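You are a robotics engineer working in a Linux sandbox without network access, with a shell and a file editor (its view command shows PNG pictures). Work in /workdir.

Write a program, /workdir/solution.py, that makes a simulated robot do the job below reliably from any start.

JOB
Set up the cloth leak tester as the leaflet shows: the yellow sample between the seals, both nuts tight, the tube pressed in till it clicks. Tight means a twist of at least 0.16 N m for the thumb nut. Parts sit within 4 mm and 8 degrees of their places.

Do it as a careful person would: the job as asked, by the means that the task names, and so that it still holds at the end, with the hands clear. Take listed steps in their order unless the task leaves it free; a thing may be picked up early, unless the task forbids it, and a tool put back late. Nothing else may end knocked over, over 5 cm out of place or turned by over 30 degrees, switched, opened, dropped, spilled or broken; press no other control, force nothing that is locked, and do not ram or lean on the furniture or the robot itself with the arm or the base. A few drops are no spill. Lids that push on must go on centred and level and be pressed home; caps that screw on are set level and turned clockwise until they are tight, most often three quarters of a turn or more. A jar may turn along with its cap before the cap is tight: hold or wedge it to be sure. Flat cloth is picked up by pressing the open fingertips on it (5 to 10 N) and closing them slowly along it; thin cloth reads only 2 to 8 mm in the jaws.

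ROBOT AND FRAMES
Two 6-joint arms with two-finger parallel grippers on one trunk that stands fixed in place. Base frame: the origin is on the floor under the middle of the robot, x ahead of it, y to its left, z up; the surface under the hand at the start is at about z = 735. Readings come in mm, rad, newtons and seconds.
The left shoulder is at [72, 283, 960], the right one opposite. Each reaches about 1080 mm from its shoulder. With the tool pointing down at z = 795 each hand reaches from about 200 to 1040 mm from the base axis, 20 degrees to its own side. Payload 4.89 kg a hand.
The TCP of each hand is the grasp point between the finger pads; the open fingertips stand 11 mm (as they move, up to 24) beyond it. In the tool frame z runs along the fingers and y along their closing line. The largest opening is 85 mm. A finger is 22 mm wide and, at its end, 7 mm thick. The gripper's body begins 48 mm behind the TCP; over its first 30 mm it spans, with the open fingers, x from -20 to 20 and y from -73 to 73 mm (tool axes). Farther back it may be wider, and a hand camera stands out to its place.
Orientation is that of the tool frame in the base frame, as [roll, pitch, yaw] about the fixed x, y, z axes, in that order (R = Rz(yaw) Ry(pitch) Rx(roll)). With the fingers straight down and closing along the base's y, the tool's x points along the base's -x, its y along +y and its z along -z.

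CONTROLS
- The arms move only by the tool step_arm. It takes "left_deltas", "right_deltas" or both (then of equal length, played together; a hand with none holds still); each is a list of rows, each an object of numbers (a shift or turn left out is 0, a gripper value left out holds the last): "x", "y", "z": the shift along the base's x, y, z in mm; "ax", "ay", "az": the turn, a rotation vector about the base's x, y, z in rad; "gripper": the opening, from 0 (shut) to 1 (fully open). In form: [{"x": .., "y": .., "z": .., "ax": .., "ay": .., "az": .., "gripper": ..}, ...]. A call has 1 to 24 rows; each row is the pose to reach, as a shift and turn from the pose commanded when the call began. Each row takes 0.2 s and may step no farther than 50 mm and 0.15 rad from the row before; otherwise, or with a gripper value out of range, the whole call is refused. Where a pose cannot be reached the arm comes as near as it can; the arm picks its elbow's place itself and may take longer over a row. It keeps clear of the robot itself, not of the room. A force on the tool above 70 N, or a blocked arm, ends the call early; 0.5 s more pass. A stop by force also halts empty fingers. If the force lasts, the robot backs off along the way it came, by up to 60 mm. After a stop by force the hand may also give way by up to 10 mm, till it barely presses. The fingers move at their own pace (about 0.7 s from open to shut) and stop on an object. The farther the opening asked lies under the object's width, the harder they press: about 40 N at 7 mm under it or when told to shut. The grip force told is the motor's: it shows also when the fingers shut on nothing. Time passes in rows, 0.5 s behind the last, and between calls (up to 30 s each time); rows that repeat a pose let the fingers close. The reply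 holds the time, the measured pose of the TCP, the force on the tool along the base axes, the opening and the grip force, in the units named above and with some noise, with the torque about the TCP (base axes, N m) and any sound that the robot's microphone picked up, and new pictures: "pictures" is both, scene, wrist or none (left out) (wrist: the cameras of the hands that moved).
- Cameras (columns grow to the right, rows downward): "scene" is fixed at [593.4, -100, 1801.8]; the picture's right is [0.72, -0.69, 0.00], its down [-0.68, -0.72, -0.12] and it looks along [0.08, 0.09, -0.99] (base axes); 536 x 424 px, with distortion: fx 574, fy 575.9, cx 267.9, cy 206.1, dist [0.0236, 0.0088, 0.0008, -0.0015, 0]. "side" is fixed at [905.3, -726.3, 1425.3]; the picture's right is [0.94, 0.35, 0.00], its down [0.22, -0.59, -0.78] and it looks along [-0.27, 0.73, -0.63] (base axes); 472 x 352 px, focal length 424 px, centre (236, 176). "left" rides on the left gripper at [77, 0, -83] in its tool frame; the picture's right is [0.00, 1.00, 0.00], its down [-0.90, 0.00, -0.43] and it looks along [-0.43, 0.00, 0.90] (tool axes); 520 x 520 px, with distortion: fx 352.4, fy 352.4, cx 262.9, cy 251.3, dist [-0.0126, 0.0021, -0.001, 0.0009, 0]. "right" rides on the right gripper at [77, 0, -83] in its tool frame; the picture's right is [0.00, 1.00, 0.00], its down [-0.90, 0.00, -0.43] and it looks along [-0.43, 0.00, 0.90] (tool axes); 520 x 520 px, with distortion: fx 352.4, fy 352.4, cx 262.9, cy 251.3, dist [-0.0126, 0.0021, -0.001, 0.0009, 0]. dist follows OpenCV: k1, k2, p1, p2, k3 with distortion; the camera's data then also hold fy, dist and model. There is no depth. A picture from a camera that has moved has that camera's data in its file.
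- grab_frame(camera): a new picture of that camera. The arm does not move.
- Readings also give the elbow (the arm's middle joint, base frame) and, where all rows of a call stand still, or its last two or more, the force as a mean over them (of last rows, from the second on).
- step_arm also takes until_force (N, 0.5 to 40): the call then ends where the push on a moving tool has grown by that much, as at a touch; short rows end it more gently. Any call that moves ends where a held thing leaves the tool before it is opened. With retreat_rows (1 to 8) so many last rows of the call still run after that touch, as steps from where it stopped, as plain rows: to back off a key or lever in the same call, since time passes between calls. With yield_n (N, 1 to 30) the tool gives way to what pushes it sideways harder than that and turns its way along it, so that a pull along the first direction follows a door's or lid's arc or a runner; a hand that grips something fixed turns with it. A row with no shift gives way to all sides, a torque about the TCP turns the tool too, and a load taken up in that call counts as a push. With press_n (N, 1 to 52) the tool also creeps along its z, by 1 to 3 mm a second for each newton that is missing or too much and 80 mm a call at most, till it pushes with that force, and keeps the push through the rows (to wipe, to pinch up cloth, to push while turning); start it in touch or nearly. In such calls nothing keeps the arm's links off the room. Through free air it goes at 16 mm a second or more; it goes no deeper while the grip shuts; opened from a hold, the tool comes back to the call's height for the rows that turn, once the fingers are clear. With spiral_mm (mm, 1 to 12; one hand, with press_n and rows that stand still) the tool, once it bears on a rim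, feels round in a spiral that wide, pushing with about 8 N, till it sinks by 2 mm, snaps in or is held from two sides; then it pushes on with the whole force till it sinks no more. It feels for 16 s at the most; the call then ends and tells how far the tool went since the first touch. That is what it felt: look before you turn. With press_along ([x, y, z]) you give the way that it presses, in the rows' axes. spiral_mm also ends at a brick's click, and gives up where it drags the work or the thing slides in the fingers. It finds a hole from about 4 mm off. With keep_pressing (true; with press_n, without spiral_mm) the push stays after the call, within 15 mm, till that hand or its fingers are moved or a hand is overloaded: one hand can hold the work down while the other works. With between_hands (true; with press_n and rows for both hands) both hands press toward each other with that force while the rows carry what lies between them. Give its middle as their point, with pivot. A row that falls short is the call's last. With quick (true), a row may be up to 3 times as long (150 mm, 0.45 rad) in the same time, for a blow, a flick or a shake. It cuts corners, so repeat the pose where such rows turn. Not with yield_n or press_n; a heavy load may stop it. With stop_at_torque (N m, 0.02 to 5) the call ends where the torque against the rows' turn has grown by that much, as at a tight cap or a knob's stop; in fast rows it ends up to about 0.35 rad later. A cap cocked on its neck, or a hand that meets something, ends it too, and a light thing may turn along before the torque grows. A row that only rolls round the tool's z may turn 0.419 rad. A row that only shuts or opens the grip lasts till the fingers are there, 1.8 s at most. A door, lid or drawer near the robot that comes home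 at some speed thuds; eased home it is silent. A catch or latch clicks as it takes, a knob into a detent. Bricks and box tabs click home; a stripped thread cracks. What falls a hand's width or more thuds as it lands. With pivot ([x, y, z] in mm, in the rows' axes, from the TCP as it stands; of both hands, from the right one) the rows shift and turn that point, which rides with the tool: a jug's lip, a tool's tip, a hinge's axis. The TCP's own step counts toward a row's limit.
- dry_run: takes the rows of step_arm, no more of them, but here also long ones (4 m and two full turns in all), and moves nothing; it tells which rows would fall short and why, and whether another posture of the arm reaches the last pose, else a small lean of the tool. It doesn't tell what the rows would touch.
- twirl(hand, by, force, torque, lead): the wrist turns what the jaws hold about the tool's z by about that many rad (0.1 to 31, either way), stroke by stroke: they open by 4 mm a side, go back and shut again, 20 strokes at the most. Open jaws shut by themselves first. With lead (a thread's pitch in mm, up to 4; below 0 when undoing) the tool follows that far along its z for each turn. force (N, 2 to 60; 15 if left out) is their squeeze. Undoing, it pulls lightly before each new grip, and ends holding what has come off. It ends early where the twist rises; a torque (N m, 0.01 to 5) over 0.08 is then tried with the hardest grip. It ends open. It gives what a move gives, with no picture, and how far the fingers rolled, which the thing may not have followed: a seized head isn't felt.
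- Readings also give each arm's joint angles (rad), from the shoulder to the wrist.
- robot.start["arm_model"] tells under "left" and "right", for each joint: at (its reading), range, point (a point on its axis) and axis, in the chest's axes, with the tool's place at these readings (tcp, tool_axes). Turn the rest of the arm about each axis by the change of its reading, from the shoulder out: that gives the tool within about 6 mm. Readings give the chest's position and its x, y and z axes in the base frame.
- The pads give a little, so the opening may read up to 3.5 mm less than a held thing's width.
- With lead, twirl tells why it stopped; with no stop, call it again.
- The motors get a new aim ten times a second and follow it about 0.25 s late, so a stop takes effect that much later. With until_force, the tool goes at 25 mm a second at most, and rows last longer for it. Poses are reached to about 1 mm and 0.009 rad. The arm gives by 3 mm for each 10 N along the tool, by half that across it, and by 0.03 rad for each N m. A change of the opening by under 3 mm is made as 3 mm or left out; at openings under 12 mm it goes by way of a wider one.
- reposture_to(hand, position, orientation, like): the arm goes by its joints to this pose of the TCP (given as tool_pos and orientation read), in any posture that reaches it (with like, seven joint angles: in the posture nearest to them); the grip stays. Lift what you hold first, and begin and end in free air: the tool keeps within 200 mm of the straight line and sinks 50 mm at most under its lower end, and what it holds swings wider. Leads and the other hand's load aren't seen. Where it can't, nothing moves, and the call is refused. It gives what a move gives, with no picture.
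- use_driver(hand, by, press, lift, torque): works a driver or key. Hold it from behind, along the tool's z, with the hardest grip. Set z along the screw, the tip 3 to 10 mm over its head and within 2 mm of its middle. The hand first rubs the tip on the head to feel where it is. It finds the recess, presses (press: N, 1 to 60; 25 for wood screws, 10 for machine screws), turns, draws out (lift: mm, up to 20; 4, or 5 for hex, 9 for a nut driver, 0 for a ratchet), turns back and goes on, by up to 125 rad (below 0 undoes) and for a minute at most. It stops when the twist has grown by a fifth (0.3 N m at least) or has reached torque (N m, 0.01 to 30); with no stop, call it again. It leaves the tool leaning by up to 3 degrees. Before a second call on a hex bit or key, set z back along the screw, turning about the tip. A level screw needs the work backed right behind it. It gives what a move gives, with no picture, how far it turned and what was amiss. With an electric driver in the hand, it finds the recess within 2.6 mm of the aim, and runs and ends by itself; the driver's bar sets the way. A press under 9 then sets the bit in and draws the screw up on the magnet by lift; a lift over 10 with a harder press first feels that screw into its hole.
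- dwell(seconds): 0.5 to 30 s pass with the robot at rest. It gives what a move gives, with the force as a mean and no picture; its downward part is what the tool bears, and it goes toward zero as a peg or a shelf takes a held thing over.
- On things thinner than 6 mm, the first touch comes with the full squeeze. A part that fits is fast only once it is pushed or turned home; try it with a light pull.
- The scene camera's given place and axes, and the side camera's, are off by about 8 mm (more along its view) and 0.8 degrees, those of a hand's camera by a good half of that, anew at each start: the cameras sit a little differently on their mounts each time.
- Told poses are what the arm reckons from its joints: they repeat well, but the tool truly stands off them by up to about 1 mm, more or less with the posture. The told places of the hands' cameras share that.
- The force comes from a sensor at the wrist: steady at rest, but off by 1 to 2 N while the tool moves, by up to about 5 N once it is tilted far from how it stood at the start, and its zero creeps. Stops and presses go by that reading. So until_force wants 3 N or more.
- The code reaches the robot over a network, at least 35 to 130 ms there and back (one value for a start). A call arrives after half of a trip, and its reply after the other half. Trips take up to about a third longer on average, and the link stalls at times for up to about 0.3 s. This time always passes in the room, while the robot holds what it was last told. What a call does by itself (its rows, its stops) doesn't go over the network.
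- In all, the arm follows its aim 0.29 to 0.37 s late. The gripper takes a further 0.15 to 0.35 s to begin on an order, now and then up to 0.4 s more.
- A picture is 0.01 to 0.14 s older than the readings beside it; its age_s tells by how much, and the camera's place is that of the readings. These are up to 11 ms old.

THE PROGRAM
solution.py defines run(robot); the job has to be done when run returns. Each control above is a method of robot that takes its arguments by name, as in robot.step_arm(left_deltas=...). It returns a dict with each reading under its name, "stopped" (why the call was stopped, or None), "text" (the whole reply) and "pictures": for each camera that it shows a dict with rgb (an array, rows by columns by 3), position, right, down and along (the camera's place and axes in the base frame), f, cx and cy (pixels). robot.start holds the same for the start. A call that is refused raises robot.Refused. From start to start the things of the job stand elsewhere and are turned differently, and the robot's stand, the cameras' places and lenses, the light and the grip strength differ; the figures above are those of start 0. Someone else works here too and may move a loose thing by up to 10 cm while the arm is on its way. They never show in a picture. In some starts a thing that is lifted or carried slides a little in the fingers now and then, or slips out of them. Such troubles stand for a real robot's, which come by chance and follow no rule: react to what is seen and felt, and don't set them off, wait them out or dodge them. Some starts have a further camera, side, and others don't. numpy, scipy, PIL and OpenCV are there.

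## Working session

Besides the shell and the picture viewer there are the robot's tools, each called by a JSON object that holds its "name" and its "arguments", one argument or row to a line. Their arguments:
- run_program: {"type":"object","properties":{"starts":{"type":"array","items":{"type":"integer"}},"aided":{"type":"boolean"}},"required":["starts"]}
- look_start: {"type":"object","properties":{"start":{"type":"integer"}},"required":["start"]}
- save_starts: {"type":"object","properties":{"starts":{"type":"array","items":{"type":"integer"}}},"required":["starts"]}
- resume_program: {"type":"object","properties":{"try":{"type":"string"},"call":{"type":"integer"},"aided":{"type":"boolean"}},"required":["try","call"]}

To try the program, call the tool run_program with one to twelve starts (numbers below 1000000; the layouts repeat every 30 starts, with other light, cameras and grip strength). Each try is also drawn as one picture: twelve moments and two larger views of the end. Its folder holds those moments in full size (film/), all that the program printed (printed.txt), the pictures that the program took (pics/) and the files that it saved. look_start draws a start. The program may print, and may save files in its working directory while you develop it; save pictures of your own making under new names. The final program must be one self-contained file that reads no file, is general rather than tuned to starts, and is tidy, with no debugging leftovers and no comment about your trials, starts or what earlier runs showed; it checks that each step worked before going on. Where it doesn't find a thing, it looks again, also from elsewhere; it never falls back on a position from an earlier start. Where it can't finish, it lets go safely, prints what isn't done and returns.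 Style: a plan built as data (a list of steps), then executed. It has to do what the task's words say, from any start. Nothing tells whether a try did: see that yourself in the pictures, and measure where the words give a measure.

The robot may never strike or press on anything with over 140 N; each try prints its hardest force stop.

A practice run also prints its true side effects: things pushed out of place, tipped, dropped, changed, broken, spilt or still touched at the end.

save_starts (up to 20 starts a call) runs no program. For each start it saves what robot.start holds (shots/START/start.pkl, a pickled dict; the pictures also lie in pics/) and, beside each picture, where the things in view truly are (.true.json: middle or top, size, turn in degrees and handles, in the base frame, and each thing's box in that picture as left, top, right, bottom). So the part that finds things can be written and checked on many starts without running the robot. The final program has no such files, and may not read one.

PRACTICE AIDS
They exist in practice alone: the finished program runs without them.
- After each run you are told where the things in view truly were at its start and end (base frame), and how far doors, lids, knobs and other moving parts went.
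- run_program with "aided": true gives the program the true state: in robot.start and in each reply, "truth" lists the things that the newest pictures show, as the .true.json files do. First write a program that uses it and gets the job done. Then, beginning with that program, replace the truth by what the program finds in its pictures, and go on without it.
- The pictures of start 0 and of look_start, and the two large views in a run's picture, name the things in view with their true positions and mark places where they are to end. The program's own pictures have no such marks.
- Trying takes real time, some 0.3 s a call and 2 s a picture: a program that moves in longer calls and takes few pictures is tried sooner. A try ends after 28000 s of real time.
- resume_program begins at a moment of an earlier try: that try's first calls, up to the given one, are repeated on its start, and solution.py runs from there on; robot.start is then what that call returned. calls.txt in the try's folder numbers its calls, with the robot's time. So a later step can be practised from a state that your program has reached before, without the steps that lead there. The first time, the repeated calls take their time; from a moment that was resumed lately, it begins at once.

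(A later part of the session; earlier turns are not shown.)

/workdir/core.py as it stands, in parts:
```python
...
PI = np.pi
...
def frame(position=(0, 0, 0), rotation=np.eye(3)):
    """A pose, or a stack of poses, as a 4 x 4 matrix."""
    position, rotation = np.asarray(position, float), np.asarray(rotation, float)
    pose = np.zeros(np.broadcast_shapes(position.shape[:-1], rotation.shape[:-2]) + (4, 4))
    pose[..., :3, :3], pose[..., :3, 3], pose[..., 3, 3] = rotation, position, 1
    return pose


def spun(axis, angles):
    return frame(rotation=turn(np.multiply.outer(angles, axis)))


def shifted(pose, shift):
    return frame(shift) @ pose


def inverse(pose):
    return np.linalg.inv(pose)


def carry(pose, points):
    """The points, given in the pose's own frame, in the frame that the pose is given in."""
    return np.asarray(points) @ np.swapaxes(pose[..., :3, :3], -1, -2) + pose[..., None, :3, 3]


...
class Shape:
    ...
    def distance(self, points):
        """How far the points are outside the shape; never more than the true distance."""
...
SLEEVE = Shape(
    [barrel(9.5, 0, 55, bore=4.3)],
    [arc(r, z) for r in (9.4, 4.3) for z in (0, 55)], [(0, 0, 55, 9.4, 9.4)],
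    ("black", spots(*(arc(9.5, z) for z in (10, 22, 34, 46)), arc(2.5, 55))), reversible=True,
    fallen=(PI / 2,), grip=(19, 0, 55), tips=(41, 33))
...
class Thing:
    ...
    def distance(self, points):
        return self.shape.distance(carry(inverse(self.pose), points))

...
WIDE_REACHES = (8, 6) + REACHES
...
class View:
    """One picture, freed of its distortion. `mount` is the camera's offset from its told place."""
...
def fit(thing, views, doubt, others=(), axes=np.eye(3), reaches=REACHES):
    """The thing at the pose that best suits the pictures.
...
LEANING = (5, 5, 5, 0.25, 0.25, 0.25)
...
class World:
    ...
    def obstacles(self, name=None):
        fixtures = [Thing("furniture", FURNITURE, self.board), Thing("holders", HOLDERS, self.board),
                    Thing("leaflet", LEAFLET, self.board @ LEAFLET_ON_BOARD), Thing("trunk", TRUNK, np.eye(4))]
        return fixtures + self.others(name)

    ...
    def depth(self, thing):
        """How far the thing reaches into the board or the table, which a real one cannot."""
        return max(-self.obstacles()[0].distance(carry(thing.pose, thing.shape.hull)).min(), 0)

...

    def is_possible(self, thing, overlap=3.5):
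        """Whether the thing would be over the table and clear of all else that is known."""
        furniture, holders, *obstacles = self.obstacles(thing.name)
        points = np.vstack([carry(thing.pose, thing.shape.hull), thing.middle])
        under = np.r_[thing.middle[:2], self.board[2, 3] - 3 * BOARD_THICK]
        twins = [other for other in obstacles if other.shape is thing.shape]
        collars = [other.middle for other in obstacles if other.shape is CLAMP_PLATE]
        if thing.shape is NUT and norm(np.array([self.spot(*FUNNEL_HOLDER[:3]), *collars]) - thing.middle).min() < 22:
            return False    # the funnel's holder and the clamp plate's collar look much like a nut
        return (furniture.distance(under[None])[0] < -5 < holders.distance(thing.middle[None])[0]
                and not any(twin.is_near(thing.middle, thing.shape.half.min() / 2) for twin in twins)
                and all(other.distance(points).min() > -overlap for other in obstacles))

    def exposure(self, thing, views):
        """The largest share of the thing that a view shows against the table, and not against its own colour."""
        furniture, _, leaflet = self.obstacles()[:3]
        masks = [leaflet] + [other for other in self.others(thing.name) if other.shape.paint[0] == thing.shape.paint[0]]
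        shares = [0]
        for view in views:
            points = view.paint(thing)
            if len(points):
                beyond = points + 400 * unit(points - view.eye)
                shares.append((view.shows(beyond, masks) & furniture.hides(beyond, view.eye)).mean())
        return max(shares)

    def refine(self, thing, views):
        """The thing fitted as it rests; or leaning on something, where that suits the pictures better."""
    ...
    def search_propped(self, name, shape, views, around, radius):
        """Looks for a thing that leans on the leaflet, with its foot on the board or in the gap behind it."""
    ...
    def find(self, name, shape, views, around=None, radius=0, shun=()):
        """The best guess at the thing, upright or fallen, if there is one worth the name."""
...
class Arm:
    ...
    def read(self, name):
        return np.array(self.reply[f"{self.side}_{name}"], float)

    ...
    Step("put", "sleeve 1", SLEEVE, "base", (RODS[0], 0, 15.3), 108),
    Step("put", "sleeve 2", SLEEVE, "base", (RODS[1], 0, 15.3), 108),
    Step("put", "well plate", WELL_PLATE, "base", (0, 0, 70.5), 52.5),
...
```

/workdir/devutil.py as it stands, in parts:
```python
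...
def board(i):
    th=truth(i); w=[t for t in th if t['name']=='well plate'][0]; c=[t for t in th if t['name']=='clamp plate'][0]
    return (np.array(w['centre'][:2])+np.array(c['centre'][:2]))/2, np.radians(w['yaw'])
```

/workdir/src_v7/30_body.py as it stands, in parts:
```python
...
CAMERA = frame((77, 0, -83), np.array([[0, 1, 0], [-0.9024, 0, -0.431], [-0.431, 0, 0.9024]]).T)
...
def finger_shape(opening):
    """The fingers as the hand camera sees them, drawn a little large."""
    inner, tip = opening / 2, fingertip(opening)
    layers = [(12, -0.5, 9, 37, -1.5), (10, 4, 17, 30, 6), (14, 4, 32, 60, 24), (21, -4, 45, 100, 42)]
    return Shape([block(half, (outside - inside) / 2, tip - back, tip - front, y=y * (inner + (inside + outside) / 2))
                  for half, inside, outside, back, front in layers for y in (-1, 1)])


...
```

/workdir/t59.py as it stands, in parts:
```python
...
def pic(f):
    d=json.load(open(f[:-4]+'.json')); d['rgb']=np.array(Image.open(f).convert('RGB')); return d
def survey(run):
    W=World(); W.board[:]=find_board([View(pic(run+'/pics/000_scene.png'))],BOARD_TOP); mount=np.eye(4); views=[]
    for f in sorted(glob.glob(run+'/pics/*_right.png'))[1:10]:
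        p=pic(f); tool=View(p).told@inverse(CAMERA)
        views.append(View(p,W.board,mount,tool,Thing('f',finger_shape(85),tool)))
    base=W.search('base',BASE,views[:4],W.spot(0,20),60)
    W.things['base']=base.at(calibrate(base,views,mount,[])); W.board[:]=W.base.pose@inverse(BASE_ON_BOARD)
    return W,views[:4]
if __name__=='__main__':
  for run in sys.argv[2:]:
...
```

View /workdir/v/a.png

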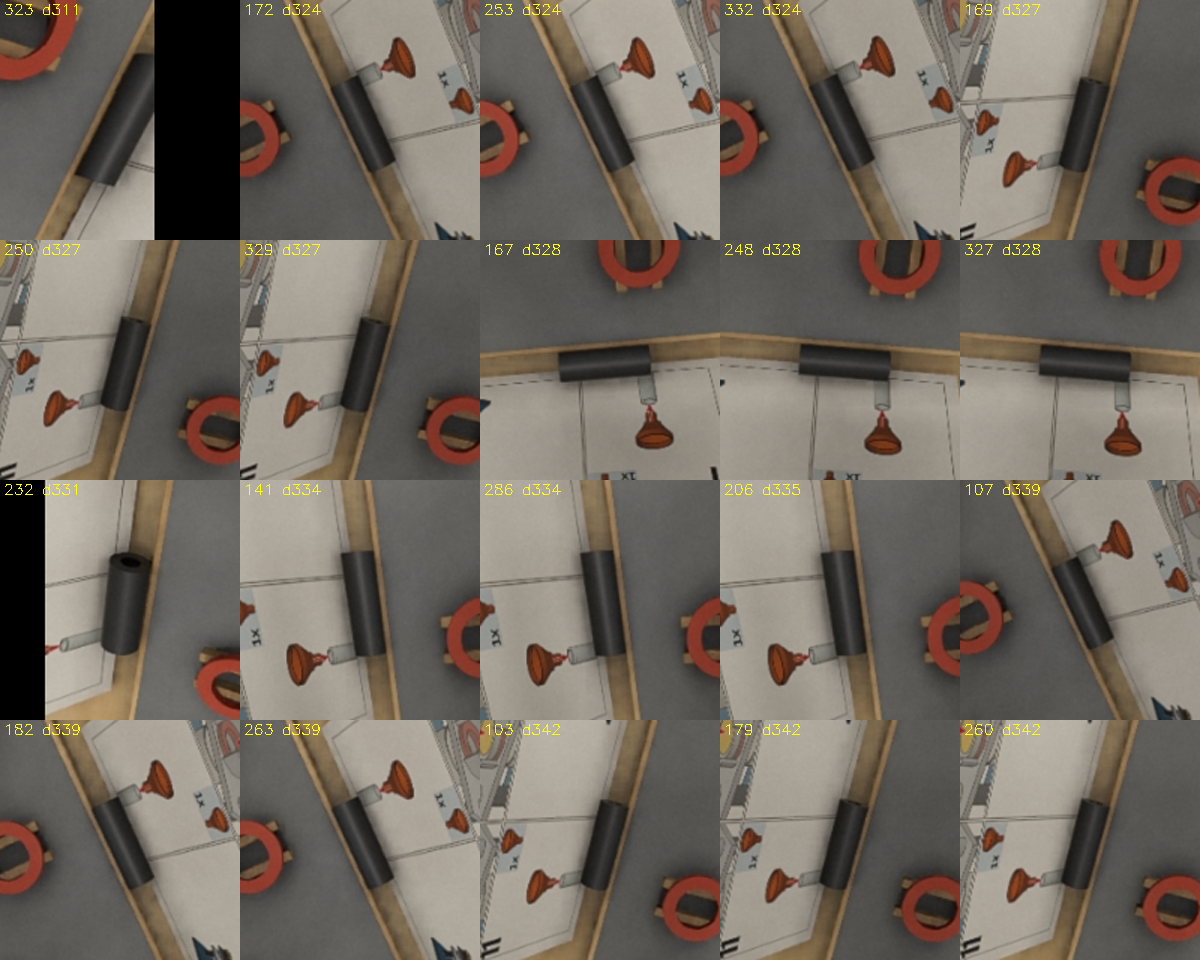

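```bash
cd /workdir && cat src/20_shapes.py
```

```text
# ------------------------------------------------------------------------------------------ shapes

def block(half_x, half_y, bottom, top, x=0, y=0):
    """A solid is a box cut down to a ring: x, y, z of its middle, half sizes, outer and inner radius."""
    return x, y, (bottom + top) / 2, half_x, half_y, (top - bottom) / 2, FAR, -FAR


def barrel(radius, bottom, top, bore=-FAR, x=0, y=0, half_y=FAR):
    return x, y, (bottom + top) / 2, radius, min(radius, half_y), (top - bottom) / 2, radius, bore


def arc(radius, z, x=0, start=0, sweep=2 * PI):
    """An edge is a row of points, each with the direction of the edge there."""
    count = int(np.clip(radius * sweep / 2.5, 14, 48))
    a = start + (np.arange(count) + 0.5) * sweep / count
    return np.c_[x + radius * np.cos(a), radius * np.sin(a), z + 0 * a, -np.sin(a), np.cos(a), 0 * a]


def line(a, b):
    a, b = np.array(a, float), np.array(b, float)
    count = int(np.clip(norm(b - a) / 2.5, 2, 24))
    along = (np.arange(count)[:, None] + 1) / (count + 1)
    return np.c_[a + along * (b - a), np.tile(unit(b - a), (count, 1))]


def rectangle(half_x, half_y, z):
    corners = [(half_x, half_y, z), (-half_x, half_y, z), (-half_x, -half_y, z), (half_x, -half_y, z)]
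    return np.vstack([line(corners[i - 1], corners[i]) for i in range(4)])


@dataclass(eq=False)
class Shape:
    """A rigid thing in its own frame: z up, the origin in the middle of its foot."""
    solids: list
    edges: list = ()        # sharp edges
    flanks: list = ()       # round walls with an outline: x, bottom, top, radius below, radius above
    paint: tuple = ()       # its telling colour, and points on it that have that colour
    contrast: float = 7     # the step in grey levels from which on its edges count as clear
    round: bool = True
    reversible: bool = False
    tricky: bool = False    # it looks much the same upside down, though it does not fit that way
    clear: bool = False     # its far edges show through it, as those of glass do from close by
    fallen: tuple = ()      # tilts at which it comes to rest when it is not upright
    grip: tuple = ()        # width in the jaws, and the heights between which it has that width
    tips: tuple = ()        # heights down to which the fingertips may reach, best first
    sink: float = 0         # how much deeper than that they are pressed when they take it
    squeeze: float = 9      # how far under its width the jaws are driven
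    squash: float = 0       # how far it gives way to them
    lean: float = 1.5       # how much is lost for each rad by which the fingers lean

    def __post_init__(self):
        self.solids = np.array(self.solids, float)
        low = (self.solids[:, :3] - self.solids[:, 3:6]).min(0)
        high = (self.solids[:, :3] + self.solids[:, 3:6]).max(0)
        self.middle, self.half, self.height = (low + high) / 2, (high - low) / 2, high[2]
        self.flat = self.half[2] < self.half[0] / 3

    @property
    def held_width(self):
        return self.grip[0] - self.squash - 0.5

    def distance(self, points):
        """How far the points are outside the shape; never more than the true distance."""
        offset = points[..., None, :] - self.solids[:, :3]
        out = np.abs(offset) - self.solids[:, 3:6]
        radius = np.hypot(offset[..., 0], offset[..., 1])
        opening = np.sqrt(np.maximum(np.maximum(self.solids[:, 7], 0) ** 2 - self.solids[:, 4] ** 2, 0))
        ring = np.maximum(radius - self.solids[:, 6], self.solids[:, 7] - radius)
        ring = np.where(opening > 0, np.maximum(ring, opening - np.abs(offset[..., 0])), ring)
        side = np.hypot(np.maximum(out[..., 0], 0), np.maximum(out[..., 1], 0))
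        side = np.maximum(side + np.minimum(out[..., :2].max(-1), 0), ring)
        outside = np.hypot(np.maximum(side, 0), np.maximum(out[..., 2], 0))
        return (outside + np.minimum(np.maximum(side, out[..., 2]), 0)).min(-1)

    def hides(self, points, eye, skin=0.4):
        """Which of the points cannot be seen from the eye, because the shape is in the way."""
        start = points[:, None] - self.solids[:, :3]
        way = (eye - points)[:, None] + 1e-9
        half = self.solids[:, 3:6] - skin
        ends = np.stack([(-half - start) / way, (half - start) / way])
        enter, leave = np.maximum(ends.min(0).max(-1), 0), np.minimum(ends.max(0).min(-1), 1)
        length = (way[..., :2] ** 2).sum(-1)
        nearest = -(start[..., :2] * way[..., :2]).sum(-1) / length
        miss = (start[..., :2] ** 2).sum(-1) - nearest ** 2 * length
        outer, inner = (np.sqrt(np.maximum(np.maximum(radius, 0) ** 2 - miss, 0) / length)
                        for radius in (self.solids[:, 6] - skin, self.solids[:, 7] + skin))
        enter, leave = np.maximum(enter, nearest - outer), np.minimum(leave, nearest + outer)
        return ((leave > enter) & ((enter < nearest - inner) | (leave > nearest + inner))).any(1)

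    def outline(self, eye):
        """The edges and outlines that show from the eye."""
        rows = list(self.edges)
        for x, bottom, top, below, above in self.flanks:
            radius = below + (above - below) * (eye[2] - bottom) / (top - bottom)
            away = np.hypot(eye[0] - x, eye[1])
            if abs(radius) < 0.8 * away:
                for a in np.arctan2(eye[1], eye[0] - x) + np.arccos(radius / away) * np.array([1, -1]):
                    out = np.array([np.cos(a), np.sin(a), 0])
                    rows.append(line(x * X + below * out + bottom * Z, x * X + above * out + top * Z))
        rows = np.vstack(rows)
        return rows if self.clear else rows[~self.hides(rows[:, :3], eye)]

    def grounded(self, pose):
        """The pose that is turned like this one, with the middle over the origin and the lowest point at its level."""
        pose = frame(rotation=pose[:3, :3]) @ frame(-self.middle)
        return shifted(pose, -carry(pose, self.hull)[:, 2].min() * Z)

    @cached_property
    def plain(self):
        """The shape without its colour, which cannot be judged in the shade of the hand."""
        return replace(self, paint=("any", self.paint[1]))

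    @cached_property
    def hull(self):
        """Points that span the outside of the shape."""
        points = []
        for x, y, z, half_x, half_y, half_z, radius, _ in self.solids:
            for level in np.linspace(z - half_z, z + half_z, 2 + int(half_z / 15)):
                rim = rectangle(half_x, half_y, level)[::4] if radius == FAR else arc(radius, level)[::3]
                points.append(rim[:, :3] + (x, y, 0))
        return np.vstack(points)


def spots(*edges):
    return np.vstack(edges)[::2, :3]


RODS = (-58, 58)

BASE = Shape(
    [block(85, 55, 0, 15), barrel(31, 15, 21.5, bore=26)] + [barrel(4, 15, 123, x=x) for x in RODS],
    [rectangle(84.6, 54.8, 15), arc(31, 21.5), arc(26, 21.5)], [(x, 25, 120, 3.9, 3.9) for x in RODS],
    ("blue", spots(rectangle(74, 44, 15))), round=False)
CUP = Shape(
    [barrel(25, 0, 45, bore=23.2), barrel(25, 0, 2)],
    [arc(25.2, 45), arc(23.2, 45), arc(24.8, 0)], [(0, 0, 45, 24.9, 25.1)],
    ("white", spots(arc(24.2, 45), arc(25, 30), arc(25, 15))), fallen=(0.3, PI / 2, PI),
    grip=(50, 8, 45), tips=(24, 32), squeeze=4)
SLEEVE = Shape(
    [barrel(9.5, 0, 55, bore=4.3)],
    [arc(r, z) for r in (9.4, 4.3) for z in (0, 55)], [(0, 0, 55, 9.4, 9.4)],
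    ("black", spots(*(arc(9.5, z) for z in (10, 22, 34, 46)), arc(2.5, 55))), reversible=True,
    fallen=(PI / 2,), grip=(19, 0, 55), tips=(41, 33))
WELL_PLATE = Shape(
    [block(72, 28, 0, 8), barrel(27.7, 8, 29.5, bore=23.5, half_y=19.5)]
    + [barrel(9.5, 8, 29.5, bore=4.4, x=x) for x in RODS],
    [rectangle(72, 28, 0), rectangle(72, 28, 7.8), arc(13.9, 7.8)]
    + [arc(r, 29.5, x) for r in (9.5, 4.4) for x in RODS]
    + [arc(r, 29.5, start=a - 0.75, sweep=1.5) for r in (27.7, 23.5) for a in (0, PI)],
    [(x, 8, 29.5, 9.5, 9.5) for x in RODS],
    ("metal", spots(rectangle(42, 22, 8))), round=False, grip=(56, 0, 8), tips=(-3, 0.8, 4))
SEAL = Shape(
    [barrel(22, 0, 6, bore=14)], [arc(r, z) for r in (22, 14) for z in (0, 6)], (),
    ("red", spots(arc(18, 6), arc(18, 0))), reversible=True,
    grip=(44, 0, 6), tips=(1, 2.5), sink=1.2, squeeze=21, squash=18, lean=6)
HOOP = Shape(
    [barrel(22, 0, 9)], [arc(r, z) for r in (22.1, 17.8) for z in (0, 9)], (),
    ("yellow", spots(*(arc(r, z) for r in (6, 13) for z in (0, 9)))), reversible=True,
    grip=(44, 0, 9), tips=(1.5, 4), squeeze=5, lean=3)
CLAMP_PLATE = Shape(
    [block(72, 28, 0, 8), barrel(18, 8, 24, bore=13.2)],
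    [rectangle(72, 28, 0), rectangle(72, 28, 7.8), arc(18, 23.8), arc(13.2, 23.8), arc(18, 8)]
    + [arc(4.5, 7.8, x) for x in RODS], [(0, 8, 24, 18, 18)],
    ("black", spots(rectangle(42, 22, 8))), round=False, grip=(56, 0, 8), tips=(-3, 0.8, 4))
NUT = Shape(
    [barrel(14.4, 5, 15, bore=4), barrel(8.3, 0, 5, bore=4)],
    [arc(14.2, 15), arc(4, 15), arc(14.2, 5), arc(8.2, 0), arc(4, 0)], [(0, 5, 15, 14.3, 14.3)],
    ("brass", spots(arc(7, 15), arc(11, 15), arc(11, 5))), tricky=True, fallen=(PI, PI / 2),
    grip=(28.5, 5, 15), tips=(4, 5.5, 6.5))
TUBE = Shape(
    [barrel(12.5, 0, 150, bore=9.7)],
    [arc(r, z) for r in (12.4, 9.7) for z in (0, 150)], [(0, z, z + 75, 12.25, 12.25) for z in (0, 75)],
    ("glass", spots(*(arc(12.5, z) for z in (30, 60, 90, 120)))), contrast=3, reversible=True,
    fallen=(PI / 2,), grip=(25, 0, 150), tips=(125, 135), squeeze=7)
FUNNEL = Shape(
    [barrel(8, 0, 20), barrel(12.4, 20, 24), barrel(27.8, 49, 60, bore=25.8)]
    + [barrel(12 + 0.63 * rise, 24 + rise, 29 + rise) for rise in range(0, 25, 5)],
    [arc(27.8, 60), arc(25.8, 60), arc(7.9, 0)],
    [(0, 0, 20, 8, 8), (0, 24, 49, 12, 27.8), (0, 49, 60, 27.8, 27.8)],
    ("orange", spots(arc(20, 49), arc(27.8, 54), arc(20, 36))), fallen=(1.19, PI),
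    grip=(55.6, 49, 60), tips=(44, 48, 50.5), squeeze=5)

# What stands still, in the frame of the work board's top: x along it, y toward the leaflet.
BOARD_HALF = np.array([420, 165])
BOARD_THICK = 10.5
BOARD_TOP = 735 + BOARD_THICK
RAIL_HEIGHT = 8
BASE_ON_BOARD = frame((0, 20, 0))
FURNITURE = Shape(
    [block(*BOARD_HALF, -BOARD_THICK, 0), block(600, 305, -60, -BOARD_THICK, y=100),    # board and table
     block(2000, 50, -700, 1500, y=455), block(110, 45, 200, 350, x=-820, y=375),       # wall and door lever
     block(700, 135, 770, 1500, y=285)]                                                 # wall shelf
    + [block(25, out, 560 + 2 * out, 800, x=x, y=410 - out)                             # its brackets
       for x in (-455, 455) for out in (25, 50, 75, 100)])
FUNNEL_HOLDER = barrel(14, 0, 25, x=270, y=110)
HOLDERS = Shape(
    [barrel(3.5, 0, 25, x=x, y=-110) for x in (-300, -240)]
    + [barrel(9, 0, 25, x=170, y=110), FUNNEL_HOLDER]
    + [block(3, 24, 0, RAIL_HEIGHT, x + side, 105) for x in (-330, -245, -160) for side in (-10, 10)]
    + [block(3, 30, 0, RAIL_HEIGHT, x + side) for x in (-230, 230) for side in (-38, 38)])
LEAFLET_THICK = 3
LEAFLET = Shape([block(225, 170, -60, LEAFLET_THICK + 3, y=165)])
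LEAFLET_ON_BOARD = frame((0, 178, -BOARD_THICK), turn(0.96 * X))
TRUNK = Shape([block(155, 560, 600, 800, x=25), barrel(60, 800, 1600)])


@dataclass(eq=False)
class Thing:
    name: str
    shape: Shape
    pose: np.ndarray
    match: float = 0        # how well it agreed with the pictures
    views: tuple = ()       # those pictures

    @property
    def middle(self):
        return carry(self.pose, [self.shape.middle])[0]

    def at(self, pose):
        return Thing(self.name, self.shape, pose)

    @property
    def tilt(self):
        """How far it is from upright."""
        tilt = angle_between(self.pose[:3, 2], Z)
        return min(tilt, PI - tilt) if self.shape.reversible else tilt

    @property
    def settled(self):
        """The thing, turned about its middle to the nearest tilt at which it can rest."""
        axis = self.pose[:3, 2]
        tilts = np.array([0, *self.shape.fallen] + [PI] * self.shape.reversible) - angle_between(axis, Z)
        return self.nudged(np.r_[0, 0, 0, unit(np.cross(Z, axis)) * tilts[np.abs(tilts).argmin()]])

    @property
    def overturned(self):
        return self.nudged(np.r_[0, 0, 0, PI * self.pose[:3, 0]])

    def nudged(self, step):
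        """The thing after a shift and a turn about its middle."""
        return self.at(frame(self.middle + step[:3], turn(step[3:])) @ shifted(self.pose, -self.middle))

    def is_near(self, points, reach):
        """Which of the points are within reach of the box round the thing."""
        out = np.abs((points - self.middle) @ self.pose[:3, :3]) - self.shape.half
        return (out[..., 0] < reach) & (out[..., 1] < reach) & (out[..., 2] < reach)

    def distance(self, points):
        return self.shape.distance(carry(inverse(self.pose), points))

    def hides(self, points, eye):
        local = carry(inverse(self.pose), np.vstack([points, eye]))
        return self.shape.hides(local[:-1], local[-1])

    def topped(self, parts):
        """The thing together with these parts, which stand upright on it."""
        solids, edges, flanks = [], [], []
        for part in [self, *parts]:
            x, _, z = (inverse(self.pose) @ part.pose)[:3, 3]
            solids += list(part.shape.solids + (x, 0, z, 0, 0, 0, 0, 0))
            edges += [edge + (x, 0, z, 0, 0, 0) for edge in part.shape.edges]
            flanks += [np.add(flank, (x, z, z, 0, 0)) for flank in part.shape.flanks]
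        paint = ("any", np.array(solids)[:, :3] + (0, 0, 20)) if parts else self.shape.paint
        return Thing(self.name, Shape(solids, edges, flanks, paint), self.pose)
```

```bash
cd /workdir && cat src/40_vision.py
```

```text
# ------------------------------------------------------------------------------------------ vision

MAYBE = 0.3     # agreement with the pictures from which on a guess is worth a closer look
SURE = 0.5      # from which on a thing counts as found
GOOD = 0.66     # and from which on no better guess is looked for

REACHES = (5, 4, 3, 2.5, 2, 2)      # pixels within which edges are sought, round by round
WIDE_REACHES = (8, 6) + REACHES

# Colours against the grey of the board: ranges of log(red / green), log(green / blue), log(brightness).
COLOURS = {
    "red": ((0.55, 3), (-0.3, 0.55), (-1.2, 1.5)),
    "orange": ((0.35, 3), (0.45, 5), (-1.3, 1.5)),
    "yellow": ((-0.1, 0.35), (0.5, 5), (-0.4, 1.5)),
    "brass": ((-0.15, 0.4), (0.3, 5), (-1.2, 1.5)),
    "glint": ((-0.15, 0.08), (0.13, 5), (0.55, 2)),
    "blue": ((-2, -0.2), (-0.8, -0.05), (-1.3, 0.7)),
    "glass": ((-0.5, -0.03), (-0.3, 0.09), (-0.1, 1.2)),
    "white": ((-0.12, 0.12), (-0.12, 0.18), (0.03, 2)),
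    "metal": ((-0.12, 0.12), (-0.15, 0.12), (-0.3, 2)),
    "black": ((-0.35, 0.25), (-0.35, 0.3), (-5, -0.3)),
    "any": ((-9, 9), (-9, 9), (-9, 9)),
    "grey": ((-0.08, 0.08), (-0.08, 0.08), (-0.4, 0.4)),
}


def sample(image, pixels):
    """The image at a 2-D array of pixel places; zero outside of it."""
    return cv2.remap(image, np.asarray(pixels, np.float32), None, cv2.INTER_LINEAR)


def doubled(directions):
    """Directions at twice their angle, so that opposite ones come out the same."""
    x, y = directions.T
    return np.c_[x * x - y * y, 2 * x * y]


class View:
    """One picture, freed of its distortion. `mount` is the camera's offset from its told place."""

    def __init__(self, picture, board=None, mount=np.eye(4), tool=None, fingers=None):
        axes = np.array([picture["right"], picture["down"], picture["along"]], float).T
        self.told = frame(picture["position"], turn(turn_of(axes))) if tool is None else tool @ CAMERA
        self.picture, self.board, self.mount, self.fingers = picture, board, mount, fingers
        self.lens = np.array([[picture["f"], 0, picture["cx"]],
                              [0, picture.get("fy", picture["f"]), picture["cy"]], [0, 0, 1]], float)
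        rgb = np.asarray(picture["rgb"], np.float32)
        self.size = np.array(rgb.shape[1::-1])
        bent = cv2.initUndistortRectifyMap(self.lens, np.array(picture.get("dist", [0] * 5), float), None,
                                           self.lens, tuple(map(int, self.size)), cv2.CV_32FC1)
        self.image = cv2.GaussianBlur(cv2.remap(rgb, *bent, cv2.INTER_CUBIC, borderMode=cv2.BORDER_REPLICATE),
                                      (0, 0), 0.7)
        self.painted = {}

    @property
    def pose(self):
        return self.told @ self.mount

    @property
    def eye(self):
        return self.pose[:3, 3]

    @property
    def matrix(self):
        return self.lens @ inverse(self.pose)[:3]

    def project(self, points):
        matrix = self.matrix
        rays = points @ matrix[:, :3].T + matrix[:, 3]
        return rays[..., :2] / np.maximum(rays[..., 2:], 1e-3)

    def shows(self, points, others=()):
        pixels = self.project(points)
        seen = ((pixels > 4) & (pixels < self.size - 5)).all(-1)
        for thing in [*others, self.fingers]:
            if thing is not None and seen.any():
                seen[seen] = ~thing.hides(points[seen], self.eye)
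        return seen

    def outline(self, thing):
        """Points on the thing's outline, their pixels, and the directions across the outline there."""
        rows = thing.shape.outline(carry(inverse(thing.pose), [self.eye])[0])
        points = carry(thing.pose, rows[:, :3])
        pixels = self.project(points)
        along = unit(self.project(points + 0.1 * rows[:, 3:] @ thing.pose[:3, :3].T) - pixels)
        return points, pixels, np.c_[-along[:, 1], along[:, 0]]

    def edges(self, thing, others, reach):
        """Pairs the thing's outline with the nearest clear edges within `reach` pixels.

        Gives the points, the directions across, how far off the edges lie, and how clear they are.
        """
        points, pixels, across = self.outline(thing)
        seen = self.shows(points, others)
        points, pixels, across = points[seen], pixels[seen], across[seen]
        if not len(points):
            return points, across, np.zeros(0), np.zeros(0)
        steps = np.arange(-reach - 1, reach + 1.1, 0.5)
        track = pixels[:, None] + steps[:, None] * across[:, None]
        along = (across[:, ::-1] * (1, -1))[:, None]
        profile = sum(sample(self.image, track + side * along) for side in (-1.2, 0, 1.2)) / 3
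        slope = norm(profile[:, 2:] - profile[:, :-2])
        before, here, after, steps = slope[:, :-2], slope[:, 1:-1], slope[:, 2:], steps[2:-2]
        clear = np.where((here > before) & (here >= after), here ** 2 / (here ** 2 + thing.shape.contrast ** 2), 0)
        best = np.arange(len(points)), (clear * np.exp(-1.2 * (steps / reach) ** 2)).argmax(1)
        bow = np.minimum(before[best] - 2 * here[best] + after[best], -1e-6)
        off = steps[best[1]] + np.clip(0.25 * (before[best] - after[best]) / bow, -0.5, 0.5)
        return points, across, off, clear[best]

    @cached_property
    def free(self):
        """1 where the picture is not covered by the fingers."""
        coarse = self.size // 4
        pixels = grid(np.arange(coarse[1]), np.arange(coarse[0]))[:, ::-1] * 4 + 1.5
        rays = np.c_[pixels, np.ones(len(pixels))] @ inverse(self.lens).T
        free = self.shows(carry(self.pose, 400 * rays)).reshape(coarse[::-1]).astype(np.float32)
        return cv2.resize(cv2.erode(free, np.ones((3, 3))), tuple(map(int, self.size)))

    @cached_property
    def grain(self):
        """For each pixel the direction of the edge there (as a doubled angle), and whether it is free."""
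        dx, dy = (cv2.Sobel(self.image, -1, *order, scale=1 / 8) for order in ((1, 0), (0, 1)))
        xx, xy, yy = (dx * dx).sum(2), (dx * dy).sum(2), (dy * dy).sum(2)
        grain = cv2.GaussianBlur(np.dstack([xx - yy, 2 * xy]) / (xx + yy + 6 ** 2)[..., None], (0, 0), 0.8)
        return np.dstack([grain * self.free[..., None], self.free])

    @cached_property
    def tones(self):
        """The picture's colours against the board's grey, or against its own middle tone."""
        logs = np.log(np.maximum(self.image, 0) + 6)
        tones = np.dstack([logs[..., 0] - logs[..., 1], logs[..., 1] - logs[..., 2], logs.mean(2)])
        found = tones[::8, ::8].reshape(-1, 3)
        found = found[found[:, :2].sum(1) < np.percentile(found[:, :2].sum(1), 50)]
        if self.board is not None:
            points = carry(self.board, grid(np.arange(-405, 410, 10), np.arange(-150, 155, 10), [0]))
            points = points[self.shows(points)]
            if len(points) > 60:
                found = sample(tones, self.project(points)[None])[0]
        return tones - np.median(found, 0)

    def within(self, name):
        """For each pixel how far it is inside that colour's ranges; a half at their ends."""
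        low, high = np.array(COLOURS[name], np.float32).T
        return (np.minimum(self.tones - low, high - self.tones) / np.float32([0.08, 0.08, 0.2])).min(2) + 0.5

    def colour(self, name):
        """For each pixel how well it has that colour, from 0 to 1."""
        if name not in self.painted:
            share = self.within(name)
            if name == "brass":     # it is nearly white where it mirrors a lamp
                share = np.maximum(share, self.within("glint"))
            if name == "glass":     # it takes on the colour of what is behind it, but shows as a bluer stripe
                redness = cv2.GaussianBlur(self.tones[..., 0], (0, 0), 2)
                stripe = cv2.morphologyEx(redness, cv2.MORPH_BLACKHAT, np.ones((51, 51), np.uint8))
                share = np.maximum(np.maximum(share, 0.1), (stripe - 0.025) / 0.04)
            self.painted[name] = np.clip(share, 0, 1) * self.free
        return self.painted[name]

    def paint(self, thing):
        """The points on the thing that face the camera and should have its telling colour."""
        points = carry(thing.pose, thing.shape.paint[1])
        return points[~thing.hides(points, self.eye)]


def best_of(guesses):
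    return max((guess for guess in guesses if guess), key=lambda guess: guess.match, default=None)


def fit(thing, views, doubt, others=(), axes=np.eye(3), reaches=REACHES):
    """The thing at the pose that best suits the pictures.

    `doubt` is how far its present pose may be off: three shifts and three turns, along `axes`.
    """
    basis = np.kron(np.eye(2), axes)
    trust = basis @ np.diag(1 / np.square(doubt)) @ basis.T
    gone = np.zeros(6)
    for reach in reaches:
        normal, rest = trust.copy(), -trust @ gone
        for view in views:
            points, across, off, clear = view.edges(thing, others, reach)
            pull = np.stack([((view.project(points + 0.1 * axis) - view.project(points)) * across).sum(1) / 0.1
                             for axis in (X, Y, Z)], 1)
            rows = np.c_[pull, np.cross(points - thing.middle, pull)]
            weight = clear / (1 + (off / (0.3 * reach)) ** 2) ** 2
            normal += rows.T @ (rows * weight[:, None])
            rest += rows.T @ (off * weight)
        step = np.linalg.solve(normal, rest)
        thing, gone = thing.nudged(step), gone + step
    return replace(thing, match=agreement(thing, views, others), views=views)


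def agreement(thing, views, others=()):
    """How well the thing at its pose agrees with the pictures, by outline and colour, from 0 to 1."""
    hits, tints = [np.zeros(8)], [np.full(2, 0.5)]
    for view in views:
        points, across, off, clear = view.edges(thing, others, 2)
        if len(points):
            grain = sample(view.grain, (view.project(points) + off[:, None] * across)[None])[0]
            aligned = np.where(grain[:, 2] < 0.5, 1, (unit(grain[:, :2]) * doubled(across)).sum(1))
            hits.append(np.minimum(1.5 * clear, 1) * np.exp(-(off / 1.5) ** 2) * np.clip(2 * aligned - 0.7, 0, 1))
        points = view.paint(thing)
        pixels = view.project(points[view.shows(points, others)])
        if len(pixels):
            free = sample(view.free, pixels[None])[0] > 0.9
            tints.append(sample(view.colour(thing.shape.paint[0]), pixels[None])[0][free])
    return np.concatenate(hits).mean() * min(1, 0.4 + 1.2 * np.concatenate(tints).mean())


def scan(thing, views, shifts):
    """How much the pictures speak for the thing at each of the shifts from its pose."""
    def spread(view, points, moves):
        """For each move a row with the pixel columns of the moved points, and one with their pixel rows."""
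        fixed = np.float32(view.matrix @ np.c_[points, np.ones(len(points))].T)
        x, y, depth = fixed[:, None] + np.float32(view.matrix[:, :3] @ moves.T)[..., None]
        depth = np.maximum(depth, 1)
        return x / depth, y / depth, cv2.INTER_LINEAR

    if len(shifts) > 20000:
        return np.concatenate([scan(thing, views, half) for half in np.array_split(shifts, 2)])
    middle = thing.middle + shifts.mean(0)
    views = [view for view in views if (np.abs(view.project(middle) - view.size / 2) < view.size * 0.7).all()]
    edge, tint, count, area = np.zeros((4, len(shifts)))
    for view in views:
        points = view.paint(thing)
        if len(points):
            pixels = spread(view, points[::1 + len(points) // 16], shifts)
            tint += cv2.remap(view.colour(thing.shape.paint[0]), *pixels).mean(1)
            area += cv2.remap(view.free, *pixels).mean(1)
    tint = (tint + 0.02) / (area + 0.05)
    likely = tint > 0.15
    for view in views if likely.any() else ():
        points, _, across = view.outline(thing)
        few = slice(None, None, 1 + len(points) // 90)
        grain = cv2.remap(view.grain, *spread(view, points[few], shifts[likely]))
        weights = np.c_[doubled(across[few]), np.zeros(grain.shape[1])]
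        edge[likely] += grain.reshape(len(grain), -1) @ np.float32(weights.ravel() / len(weights))
        count[likely] += grain[..., 2].mean(1)
    return edge / (count + 0.25) * np.minimum(1, 0.3 + 1.2 * tint)


def seek(thing, views, shifts, doubt, others=(), axes=np.eye(3), turns=((0, 0, 0),), reaches=(4, 3, 2.5, 2, 2)):
    """The thing fitted to the pictures, starting from the best of these shifts and turns along `axes`."""
    shifts = shifts @ axes.T
    starts = [thing.nudged(np.r_[0, 0, 0, axes @ step]) for step in turns]
    scores = np.array([scan(start, views, shifts) for start in starts]) - 1e-5 * norm(shifts)
    which, shift = np.unravel_index(scores.argmax(), scores.shape)
    return fit(thing.at(shifted(starts[which].pose, shifts[shift])), views, doubt, others, axes, reaches)


def calibrate(base, views, mount, others):
    """Finds how the hand camera sits, and with it the base's pose, from views of the base and of the pads.

    Each view is first matched by itself. Sets `mount` and gives the base's pose.
    """
    blurred = {**views[0].picture, "rgb": np.mean([view.picture["rgb"] for view in views], 0)}
    hand = View(blurred, mount=mount, tool=np.eye(4))
    pads = seek(Thing("pads", PADS, np.eye(4)), [hand], grid(span(13, 0.5), span(13, 0.5), span(12, 3)),
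                (2, 2, 4, 0.01, 0.01, 0.01), axes=CAMERA[:3, :3])
    shifts = grid(span(20, 1), span(20, 1), span(8, 8))
    alone = [seek(base, [view], shifts, (5, 5, 8, 0.02, 0.02, 0.03), others) for view in views]
    sightings = []
    for view, thing in [(hand, pads)] + list(zip(views, alone)):
        points, across, off, clear = view.edges(thing, () if view is hand else others, 2)
        if thing.match > SURE:
            sightings.append((view, carry(inverse(thing.pose), points), view.project(points) + off[:, None] * across,
                              across * clear[:, None]))
    if len(sightings) < 5:
        raise Trouble("the base does not show well enough to calibrate the camera")
    heading = np.arctan2(base.pose[1, 0], base.pose[0, 0])

    def misfit(values):
        mount[:] = frame(values[:3], turn(values[3:6] / 400))
        pose = frame(base.pose[:3, 3] + values[6:9], turn((heading + values[9] / 400) * Z))
        errors = [((view.project(points if view is hand else carry(pose, points)) - pixels) * across).sum(1)
                  for view, points, pixels, across in sightings]
        return np.r_[np.concatenate(errors), values[:6] / 5], pose

    errors, pose = misfit(least_squares(lambda values: misfit(values)[0], np.zeros(10), loss="soft_l1", f_scale=0.5).x)
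    if np.median(np.abs(errors)) > 0.6:
        raise Trouble("the views of the base do not agree")
    return pose


def find_board(views, height):
    """The rough pose of the work board, from the colours on it in pictures that may be partly covered."""
    pitch = 6
    xs, ys = np.arange(-300, 1700, pitch), np.arange(-1400, 1000, pitch)
    floor = grid(xs, ys, [height + 12]).reshape(len(xs), len(ys), 3)
    marks = {"grey": [(0, 0, *BOARD_HALF)], "blue": [(0, 20, 85, 55)], "yellow": [(-330, 105, 20, 20)],
             "red": [(-245, 105, 22, 22), (-160, 105, 22, 22)]}
    maps = {name: np.max([sample(view.colour(name), view.project(floor)) for view in views], 0) for name in marks}
    window = span(80 * pitch, pitch)
    best = (-FAR, None)
    for yaw in np.radians(np.arange(-180, 180, 2.5)):
        local = grid(window, window) @ turn(yaw * Z)[:2, :2]
        score = 0
        for name, boxes in marks.items():
            inside, around = (np.any([(np.abs(local - box[:2]) < np.add(box[2:], margin)).all(1) for box in boxes], 0)
                              for margin in (0, 30))
            around &= ~inside
            kernel = (inside / inside.sum() - 0.7 * around / around.sum()).reshape(len(window), -1)
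            weight = 1 if name in ("grey", "blue") else 0.5
            score = score + weight * cv2.matchTemplate(maps[name], kernel.astype(np.float32), cv2.TM_CCORR)
        i, j = np.unravel_index(score.argmax(), score.shape)
        if score[i, j] > best[0]:
            best = score[i, j], frame((xs[i + 80], ys[j + 80], height), turn(yaw * Z))
    return best[1]
```

```bash
cd /workdir && cat > t64.py <<'E'
import sys; sys.argv=['x',sys.argv[1] if len(sys.argv)>1 else 'core']
exec(open('t59.py').read().split("if __name__")[0])
R='runs/040_start413'
W,views=survey(R); mount=views[0].mount
def V(n):
    p=pic(R+'/pics/%03d_right.png'%n); tool=View(p).told@inverse(CAMERA)
    return View(p,W.board,mount,tool,Thing('f',finger_shape(85),tool))
vs=[V(n) for n in (101,103,107)]
P=np.array([800,74,749.]); print('board coords',carry(inverse(W.board),[P]))
pose=shifted(W.board@spun(Y,PI/2)@frame(-SLEEVE.middle),P-W.board[:3,3])
t=Thing('sleeve 2',SLEEVE,pose)
f=fit(t,vs,LEANING,[],reaches=WIDE_REACHES); print('fit',f.match,carry(inverse(W.board),[f.middle]),np.degrees(f.tilt))
print('possible',W.is_possible(f),W.is_possible(f,6),'exposure',W.exposure(f,vs),'depth',W.depth(f))
pts=carry(f.pose,SLEEVE.hull)
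print([ (o.name,round(o.distance(pts).min(),1)) for o in W.obstacles()])
g=W.refine(f,vs); print('refine',g.match,carry(inverse(W.board),[g.middle]))
g=W.find('sleeve 2',SLEEVE,vs,P,130); print('find',g and (g.match,carry(inverse(W.board),[g.middle])))
g=W.search_propped('sleeve 2',SLEEVE,[V(n) for n in (167,169,172)],P,130); print('propped',g and (g.match,carry(inverse(W.board),[g.middle])))
E
OMP_NUM_THREADS=1 python3 t64.py; cat src/65_grasp.py src/30_body.py
```

```text
board coords [[-136.5  173.4    4.3]]
fit 0.7147955822118762 [[-137.3  173.     1.8]] 89.97873689041838
possible False True exposure 0.46153846153846156 depth 1.0257128709513381
[('furniture', np.float64(-1.0)), ('holders', np.float64(35.1)), ('leaflet', np.float64(-4.4)), ('trunk', np.float64(593.3)), ('base', np.float64(92.5))]
refine 0.7137738342949485 [[-137.3  173.     1.8]]
find None
propped (np.float64(0.41966379248300656), array([[-121.5,  174.5,   26.7]]))
# ------------------------------------------------------------------------------------------ grasps

LIFT = 32           # takes any part clear of its holder
FLATTEST = 1.27     # rad by which the hand may lean


@dataclass(eq=False)
class Hold:
    """A way to hold a shape: the tool's pose in the shape's frame."""
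    tool: np.ndarray
    cost: float


@lru_cache(maxsize=None)
def holds(shape):
    """The holds across a shape's y, best first: upright, deep and on the middle of the pads."""
    low, high = shape.grip[1:]
    pad = grid(np.linspace(-11, 11, 89), [0], fingertip(shape.held_width) - np.linspace(0, 20, 81))
    found = []
    asides = (0, 5, -5, 9, -9) if shape.round else (0, 20, -20, 40, -40)
    for tilt, (rank, tip), aside in product(np.radians(range(-90, 91, 10)), enumerate(shape.tips), asides):
        points = carry(pointing(0, tilt), pad)
        rise = tip - points[:, 2].min()
        touching = points[(points[:, 2] + rise >= low) & (points[:, 2] + rise <= high)]
        offset = aside - touching[:, 0].mean()
        contact = touching[np.abs(touching[:, 0] + offset) < (0.3 if shape.round else FAR), 2]
        if len(contact) and np.ptp(contact) >= min(0.45 * (high - low), 9):
            cost = shape.lean * abs(tilt) + 0.3 * rank + 0.9 * abs(aside) / max(asides)
            found.append(Hold(shifted(pointing(0, tilt), (offset, 0, rise)), cost))
    if shape.fallen and not shape.reversible:
        overturn = frame((low + high) * Z, turn(PI * Y))
        found += [Hold(overturn @ hold.tool, hold.cost) for hold in found]
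    return sorted(found, key=lambda hold: hold.cost)


def alike(shape, pose):
    """The poses in which the shape lies just as it does in this one."""
    count = 24 if shape.round else 2
    poses = pose @ spun(Z, np.arange(count) * 2 * PI / count)
    return np.concatenate([poses, poses @ frame(shape.height * Z, turn(PI * Y))]) if shape.reversible else poses


def squared(thing, board):
    """The thing's pose, spun about its own axis if it is round, so that its y is level."""
    axis = thing.pose[:3, 2]
    if not thing.shape.round:
        return thing.pose
    side = unit(np.cross(Z, axis)) if abs(axis[2]) < 0.998 else board[:3, 1]
    front = unit(np.cross(side, axis))
    return frame(thing.pose[:3, 3], np.c_[front, np.cross(axis, front), axis])


def lanes(tools, rise, back=0):
    """For each tool pose the way out: straight up by `rise`, then back along the fingers."""
    ups = np.r_[0, np.linspace(6, rise, 1 + int(rise / 14))]
    stops = [shifted(tools, up * Z) for up in ups]
    return np.stack(stops + [stops[-1] @ frame(-share * back * Z) for share in (0.5, 1) if back], -3)


@dataclass(eq=False)
class Way:
    """A way for the hand to get at a thing, or to put it down."""
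    pose: np.ndarray        # the thing's pose
    lane: np.ndarray        # tool poses, from the one at the thing outward
    opening: float
    cost: float


def within_lean(poses, tool):
    return poses[angle_between((poses @ tool)[:, :3, 2], -Z) < FLATTEST]


def best_way(arm, thing, poses, tool, rise, back=0):
    """The best way to come at the thing, in one of these poses, with the tool at `tool` in its frame."""
    width = thing.shape.grip[0]
    poses = within_lean(poses, tool)
    ways = lanes(poses @ tool, rise, back)
    obstacles = arm.world.obstacles(thing.name)
    for room, extra in ((14, 0), (7, 0.3)) if len(poses) else ():
        costs = arm.rate(ways, (width + room, thing.shape.held_width), obstacles) + extra
        for i in np.argsort(costs)[:np.count_nonzero(costs < np.inf)][:4]:
            if arm.rate(ways[i:i + 1], [width + room], [thing.at(poses[i])])[0] < np.inf:
                return Way(poses[i], ways[i], width + room, costs[i])
    return None


def plan_grasp(arm, thing, goals, rise):
    """The way to take the thing with which it can best be put in one of the goal poses."""
    poses, best, enough = alike(thing.shape, squared(thing, arm.world.board)), None, np.inf
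    for hold in holds(thing.shape):
        least = best.cost if best else np.inf
        if hold.cost > min(enough, least - 0.3):
            break
        take = len(within_lean(goals, hold.tool)) and best_way(arm, thing, poses, hold.tool, LIFT, 60)
        put = take and hold.cost + take.cost < least and best_way(arm, thing, goals, hold.tool, rise)
        if put and hold.cost + take.cost + put.cost < least:
            best = replace(take, cost=hold.cost + take.cost + put.cost)
            enough = min(enough, hold.cost + take.cost + 0.25)
    return best


def plan_rest(arm):
    """The way to put the load down on a free place of the board: upright if it can be, else as it comes."""
    world, load = arm.world, arm.load
    balls, tool = hand_balls(int(load.shape.held_width)), inverse(load.pose)
    rests = world.rests(load.shape, sorted((0, *(tilt for tilt in load.shape.fallen if tilt > 0.5))), 1)
    for rest, most in [(rest, 8) for rest in rests] + [(load.shape.grounded(DOWN @ load.pose), FAR)]:
        overhang = 1.5 - (carry(rest @ tool, balls[:, :3])[:, 2] - balls[:, 3]).min()
        for fall in (0, overhang) if 0 < overhang < most else (0,):
            way = best_way(arm, load, shifted(world.free_rests(load, rest), fall * Z), tool, 40)
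            if way:
                return way
    return None


def plan_press(arm, tube, opening=14):
    """The way to set both fingertips on the tube's rim."""
    yaws, tilts = grid(np.radians(np.arange(0, 360, 15)), span(0.5, 0.1)).T
    tips = np.c_[11 * np.sign(tilts), 0 * tilts, np.full(len(tilts), fingertip(opening))]
    rim = carry(tube.pose, [tube.shape.height * Z])[0]
    ways = lanes(shifted(pointing(yaws, tilts) @ frame(-tips), rim), 15)
    costs = arm.rate(ways, [opening], arm.world.obstacles(tube.name)) + 3 * np.abs(tilts)
    return Way(tube.pose, ways[costs.argmin()], opening, costs.min()) if costs.min() < np.inf else None


# -------------------------------------------------------------------------------- the robot's body

FULL_OPENING = 85
DOWN = frame(rotation=np.diag([-1, 1, -1]))
CAMERA = frame((77, 0, -83), np.array([[0, 1, 0], [-0.9024, 0, -0.431], [-0.431, 0, 0.9024]]).T)
PADS = Shape(
    [block(11, 3.3, -26, 11, y=side * 45.9) for side in (-1, 1)],
    [line(np.multiply(a, (1, side, 1)), np.multiply(b, (1, side, 1))) for side in (-1, 1) for a, b in (
        ((11, 42.6, 11), (11, 49.2, 11)), ((11, 42.6, 11), (-11, 42.6, 11)), ((11, 42.6, 11), (11, 42.6, -26)),
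        ((11, 49.2, 11), (11, 49.2, -26)), ((-11, 42.6, 11), (-11, 42.6, -26)), ((11, 42.6, -26), (-11, 42.6, -26)))],
    (), ("any", np.array([(12, 46, 0), (12, -46, 0)])))


def fingertip(opening):
    """How far the fingertips stand beyond the TCP: the fingers swing forward as they shut."""
    return 11 + 0.95 * (np.sqrt(57.15 ** 2 - (opening / 2 - 4.9) ** 2) - 43)


@lru_cache(maxsize=None)
def finger_shape(opening):
    """The fingers as the hand camera sees them, drawn a little large."""
    inner, tip = opening / 2, fingertip(opening)
    layers = [(12, -0.5, 9, 37, -1.5), (10, 4, 17, 30, 6), (14, 4, 32, 60, 24), (21, -4, 45, 100, 42)]
    return Shape([block(half, (outside - inside) / 2, tip - back, tip - front, y=y * (inner + (inside + outside) / 2))
                  for half, inside, outside, back, front in layers for y in (-1, 1)])


@lru_cache(maxsize=None)
def hand_balls(opening):
    """Balls (x, y, z, radius) in the tool frame that stand for the fingers, the gripper and its camera."""
    inner, tip = opening / 2, fingertip(opening)
    finger = [(x, inner + y, tip - back, 0) for x in (-11, -4, 4, 11) for y in (0, 7) for back in (0, 8)]
    finger += [(x, inner, tip - back, 0) for x in (-11, 0, 11) for back in (16, 26, 36)]
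    finger += [(x, inner + y, tip - back, r) for x in (-5, 5)
               for y, back, r in ((7, 17, 6), (10, 27, 8), (17, 38, 10), (22, 52, 11))]
    finger += [(x, y, z, r) for x in (-10, 10) for y, z, r in
               ((inner + 3, tip - 52, 9), (inner / 2 + 9, -52, 9), (24, -62, 12), (42, -66, 12))]
    finger += [(0, 46 + inner / 4, -66, 17)]
    finger += [(0, 12, -102, 38), (-26, 14, -110, 26)]
    body = [(x, 0, -60, 12) for x in (-10, 0, 10)]
    body += [(0, 0, z, 43) for z in (-130, -165, -200)] + [(0, 0, -245, 60), (50, 0, -105, 16), (82, 0, -94, 30)]
    return np.array(finger + [(x, -y, z, r) for x, y, z, r in finger] + body, float)


class Linkage:
    """The kinematics of an arm, elbow up. The left arm is the mirror image of the right one."""

    def __init__(self, model, chest):
        points, axes = np.array(model["point"]) + chest, np.array(model["axis"])
        self.mirror = np.diag([1, np.sign(axes[0][2]), 1, 1])
        self.shoulder, self.origin = points[0], points[0] * np.diag(self.mirror)[:3]
        self.upper = norm(np.cross(points[3] - points[0], axes[1]))
        self.fore = norm(np.cross(points[4] - points[3], axes[1]))
        self.aside = abs((points[5] - points[0]) @ axes[1])
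        self.wrist = norm(np.cross(points[6] - points[5], axes[6]))
        self.tool = abs((np.array(model["tcp"]) + chest - points[5]) @ axes[6])
        self.low, self.high = np.delete(np.array(model["range"]), 2, 0).T
        self.low = np.maximum(self.low + 0.08, (-2, -0.8, 0.25, -FAR, 0.45, -FAR))
        self.high = np.minimum(self.high - 0.08, (2, FAR, FAR, FAR, PI - 0.45, FAR))

    def joints(self, poses):
        """The joint angles for a stack of tool poses, and whether each is within easy reach."""
        poses = self.mirror @ poses @ self.mirror
        x, y, z = (poses[:, :3, 3] - self.tool * poses[:, :3, 2] - self.origin).T
        out = np.sqrt(np.maximum(x * x + y * y - self.aside ** 2, 1))
        pan = np.arctan2(y, x) - np.arctan2(self.aside, out)
        hand = (spun(Z, -pan) @ poses @ DOWN)[:, :3, :3]
        pitch, lean = np.arctan2(hand[:, 0, 2], hand[:, 2, 2]), np.arcsin(np.clip(-hand[:, 1, 2], -1, 1))
        roll = np.arctan2(hand[:, 1, 0], hand[:, 1, 1])
        out, z = out - self.wrist * np.cos(pitch), z + self.wrist * np.sin(pitch)
        stretch = (out * out + z * z - self.upper ** 2 - self.fore ** 2) / (2 * self.upper * self.fore)
        elbow = np.arccos(np.clip(stretch, -1, 1))
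        lift = np.arctan2(out, z) - np.arctan2(self.fore * np.sin(elbow), self.upper + self.fore * np.cos(elbow))
        joints = np.c_[pan, lift, elbow, lift + elbow - pitch, PI / 2 - lean, -roll]
        return joints, ((joints > self.low) & (joints < self.high)).all(1)

    def forward(self, joints):
        """The tool poses for a stack of joint angles, and balls that stand for the arm's links."""
        pan, lift, elbow, bend, lean, roll = joints.T
        plane = frame(self.origin) @ spun(Z, pan)
        upper = plane @ spun(Y, lift) @ frame(self.upper * Z)
        fore = upper @ spun(Y, elbow) @ frame(self.fore * Z)
        wrist = fore @ spun(Y, -bend) @ frame(self.aside * Y)
        tool = wrist @ frame(self.wrist * X) @ spun(X, PI / 2 - lean) @ spun(Z, -roll) @ DOWN @ frame(self.tool * Z)
        links = [(upper, [(0, -137, -back, 62) for back in (0, 100, 200, 300)] + [(0, 0, 0, 68)]),
                 (fore, [(0, 0, -back, 45) for back in (70, 140, 210, 280)] + [(0, -12, 0, 52)]),
                 (wrist, [(0, -65, 0, 45), (-12, 0, 0, 52), (45, 0, 0, 45)])]
        centres = np.concatenate([carry(self.mirror @ link, np.array(balls)[:, :3]) for link, balls in links], 1)
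        return self.mirror @ tool @ self.mirror, centres, np.array([b[3] for _, balls in links for b in balls])
```

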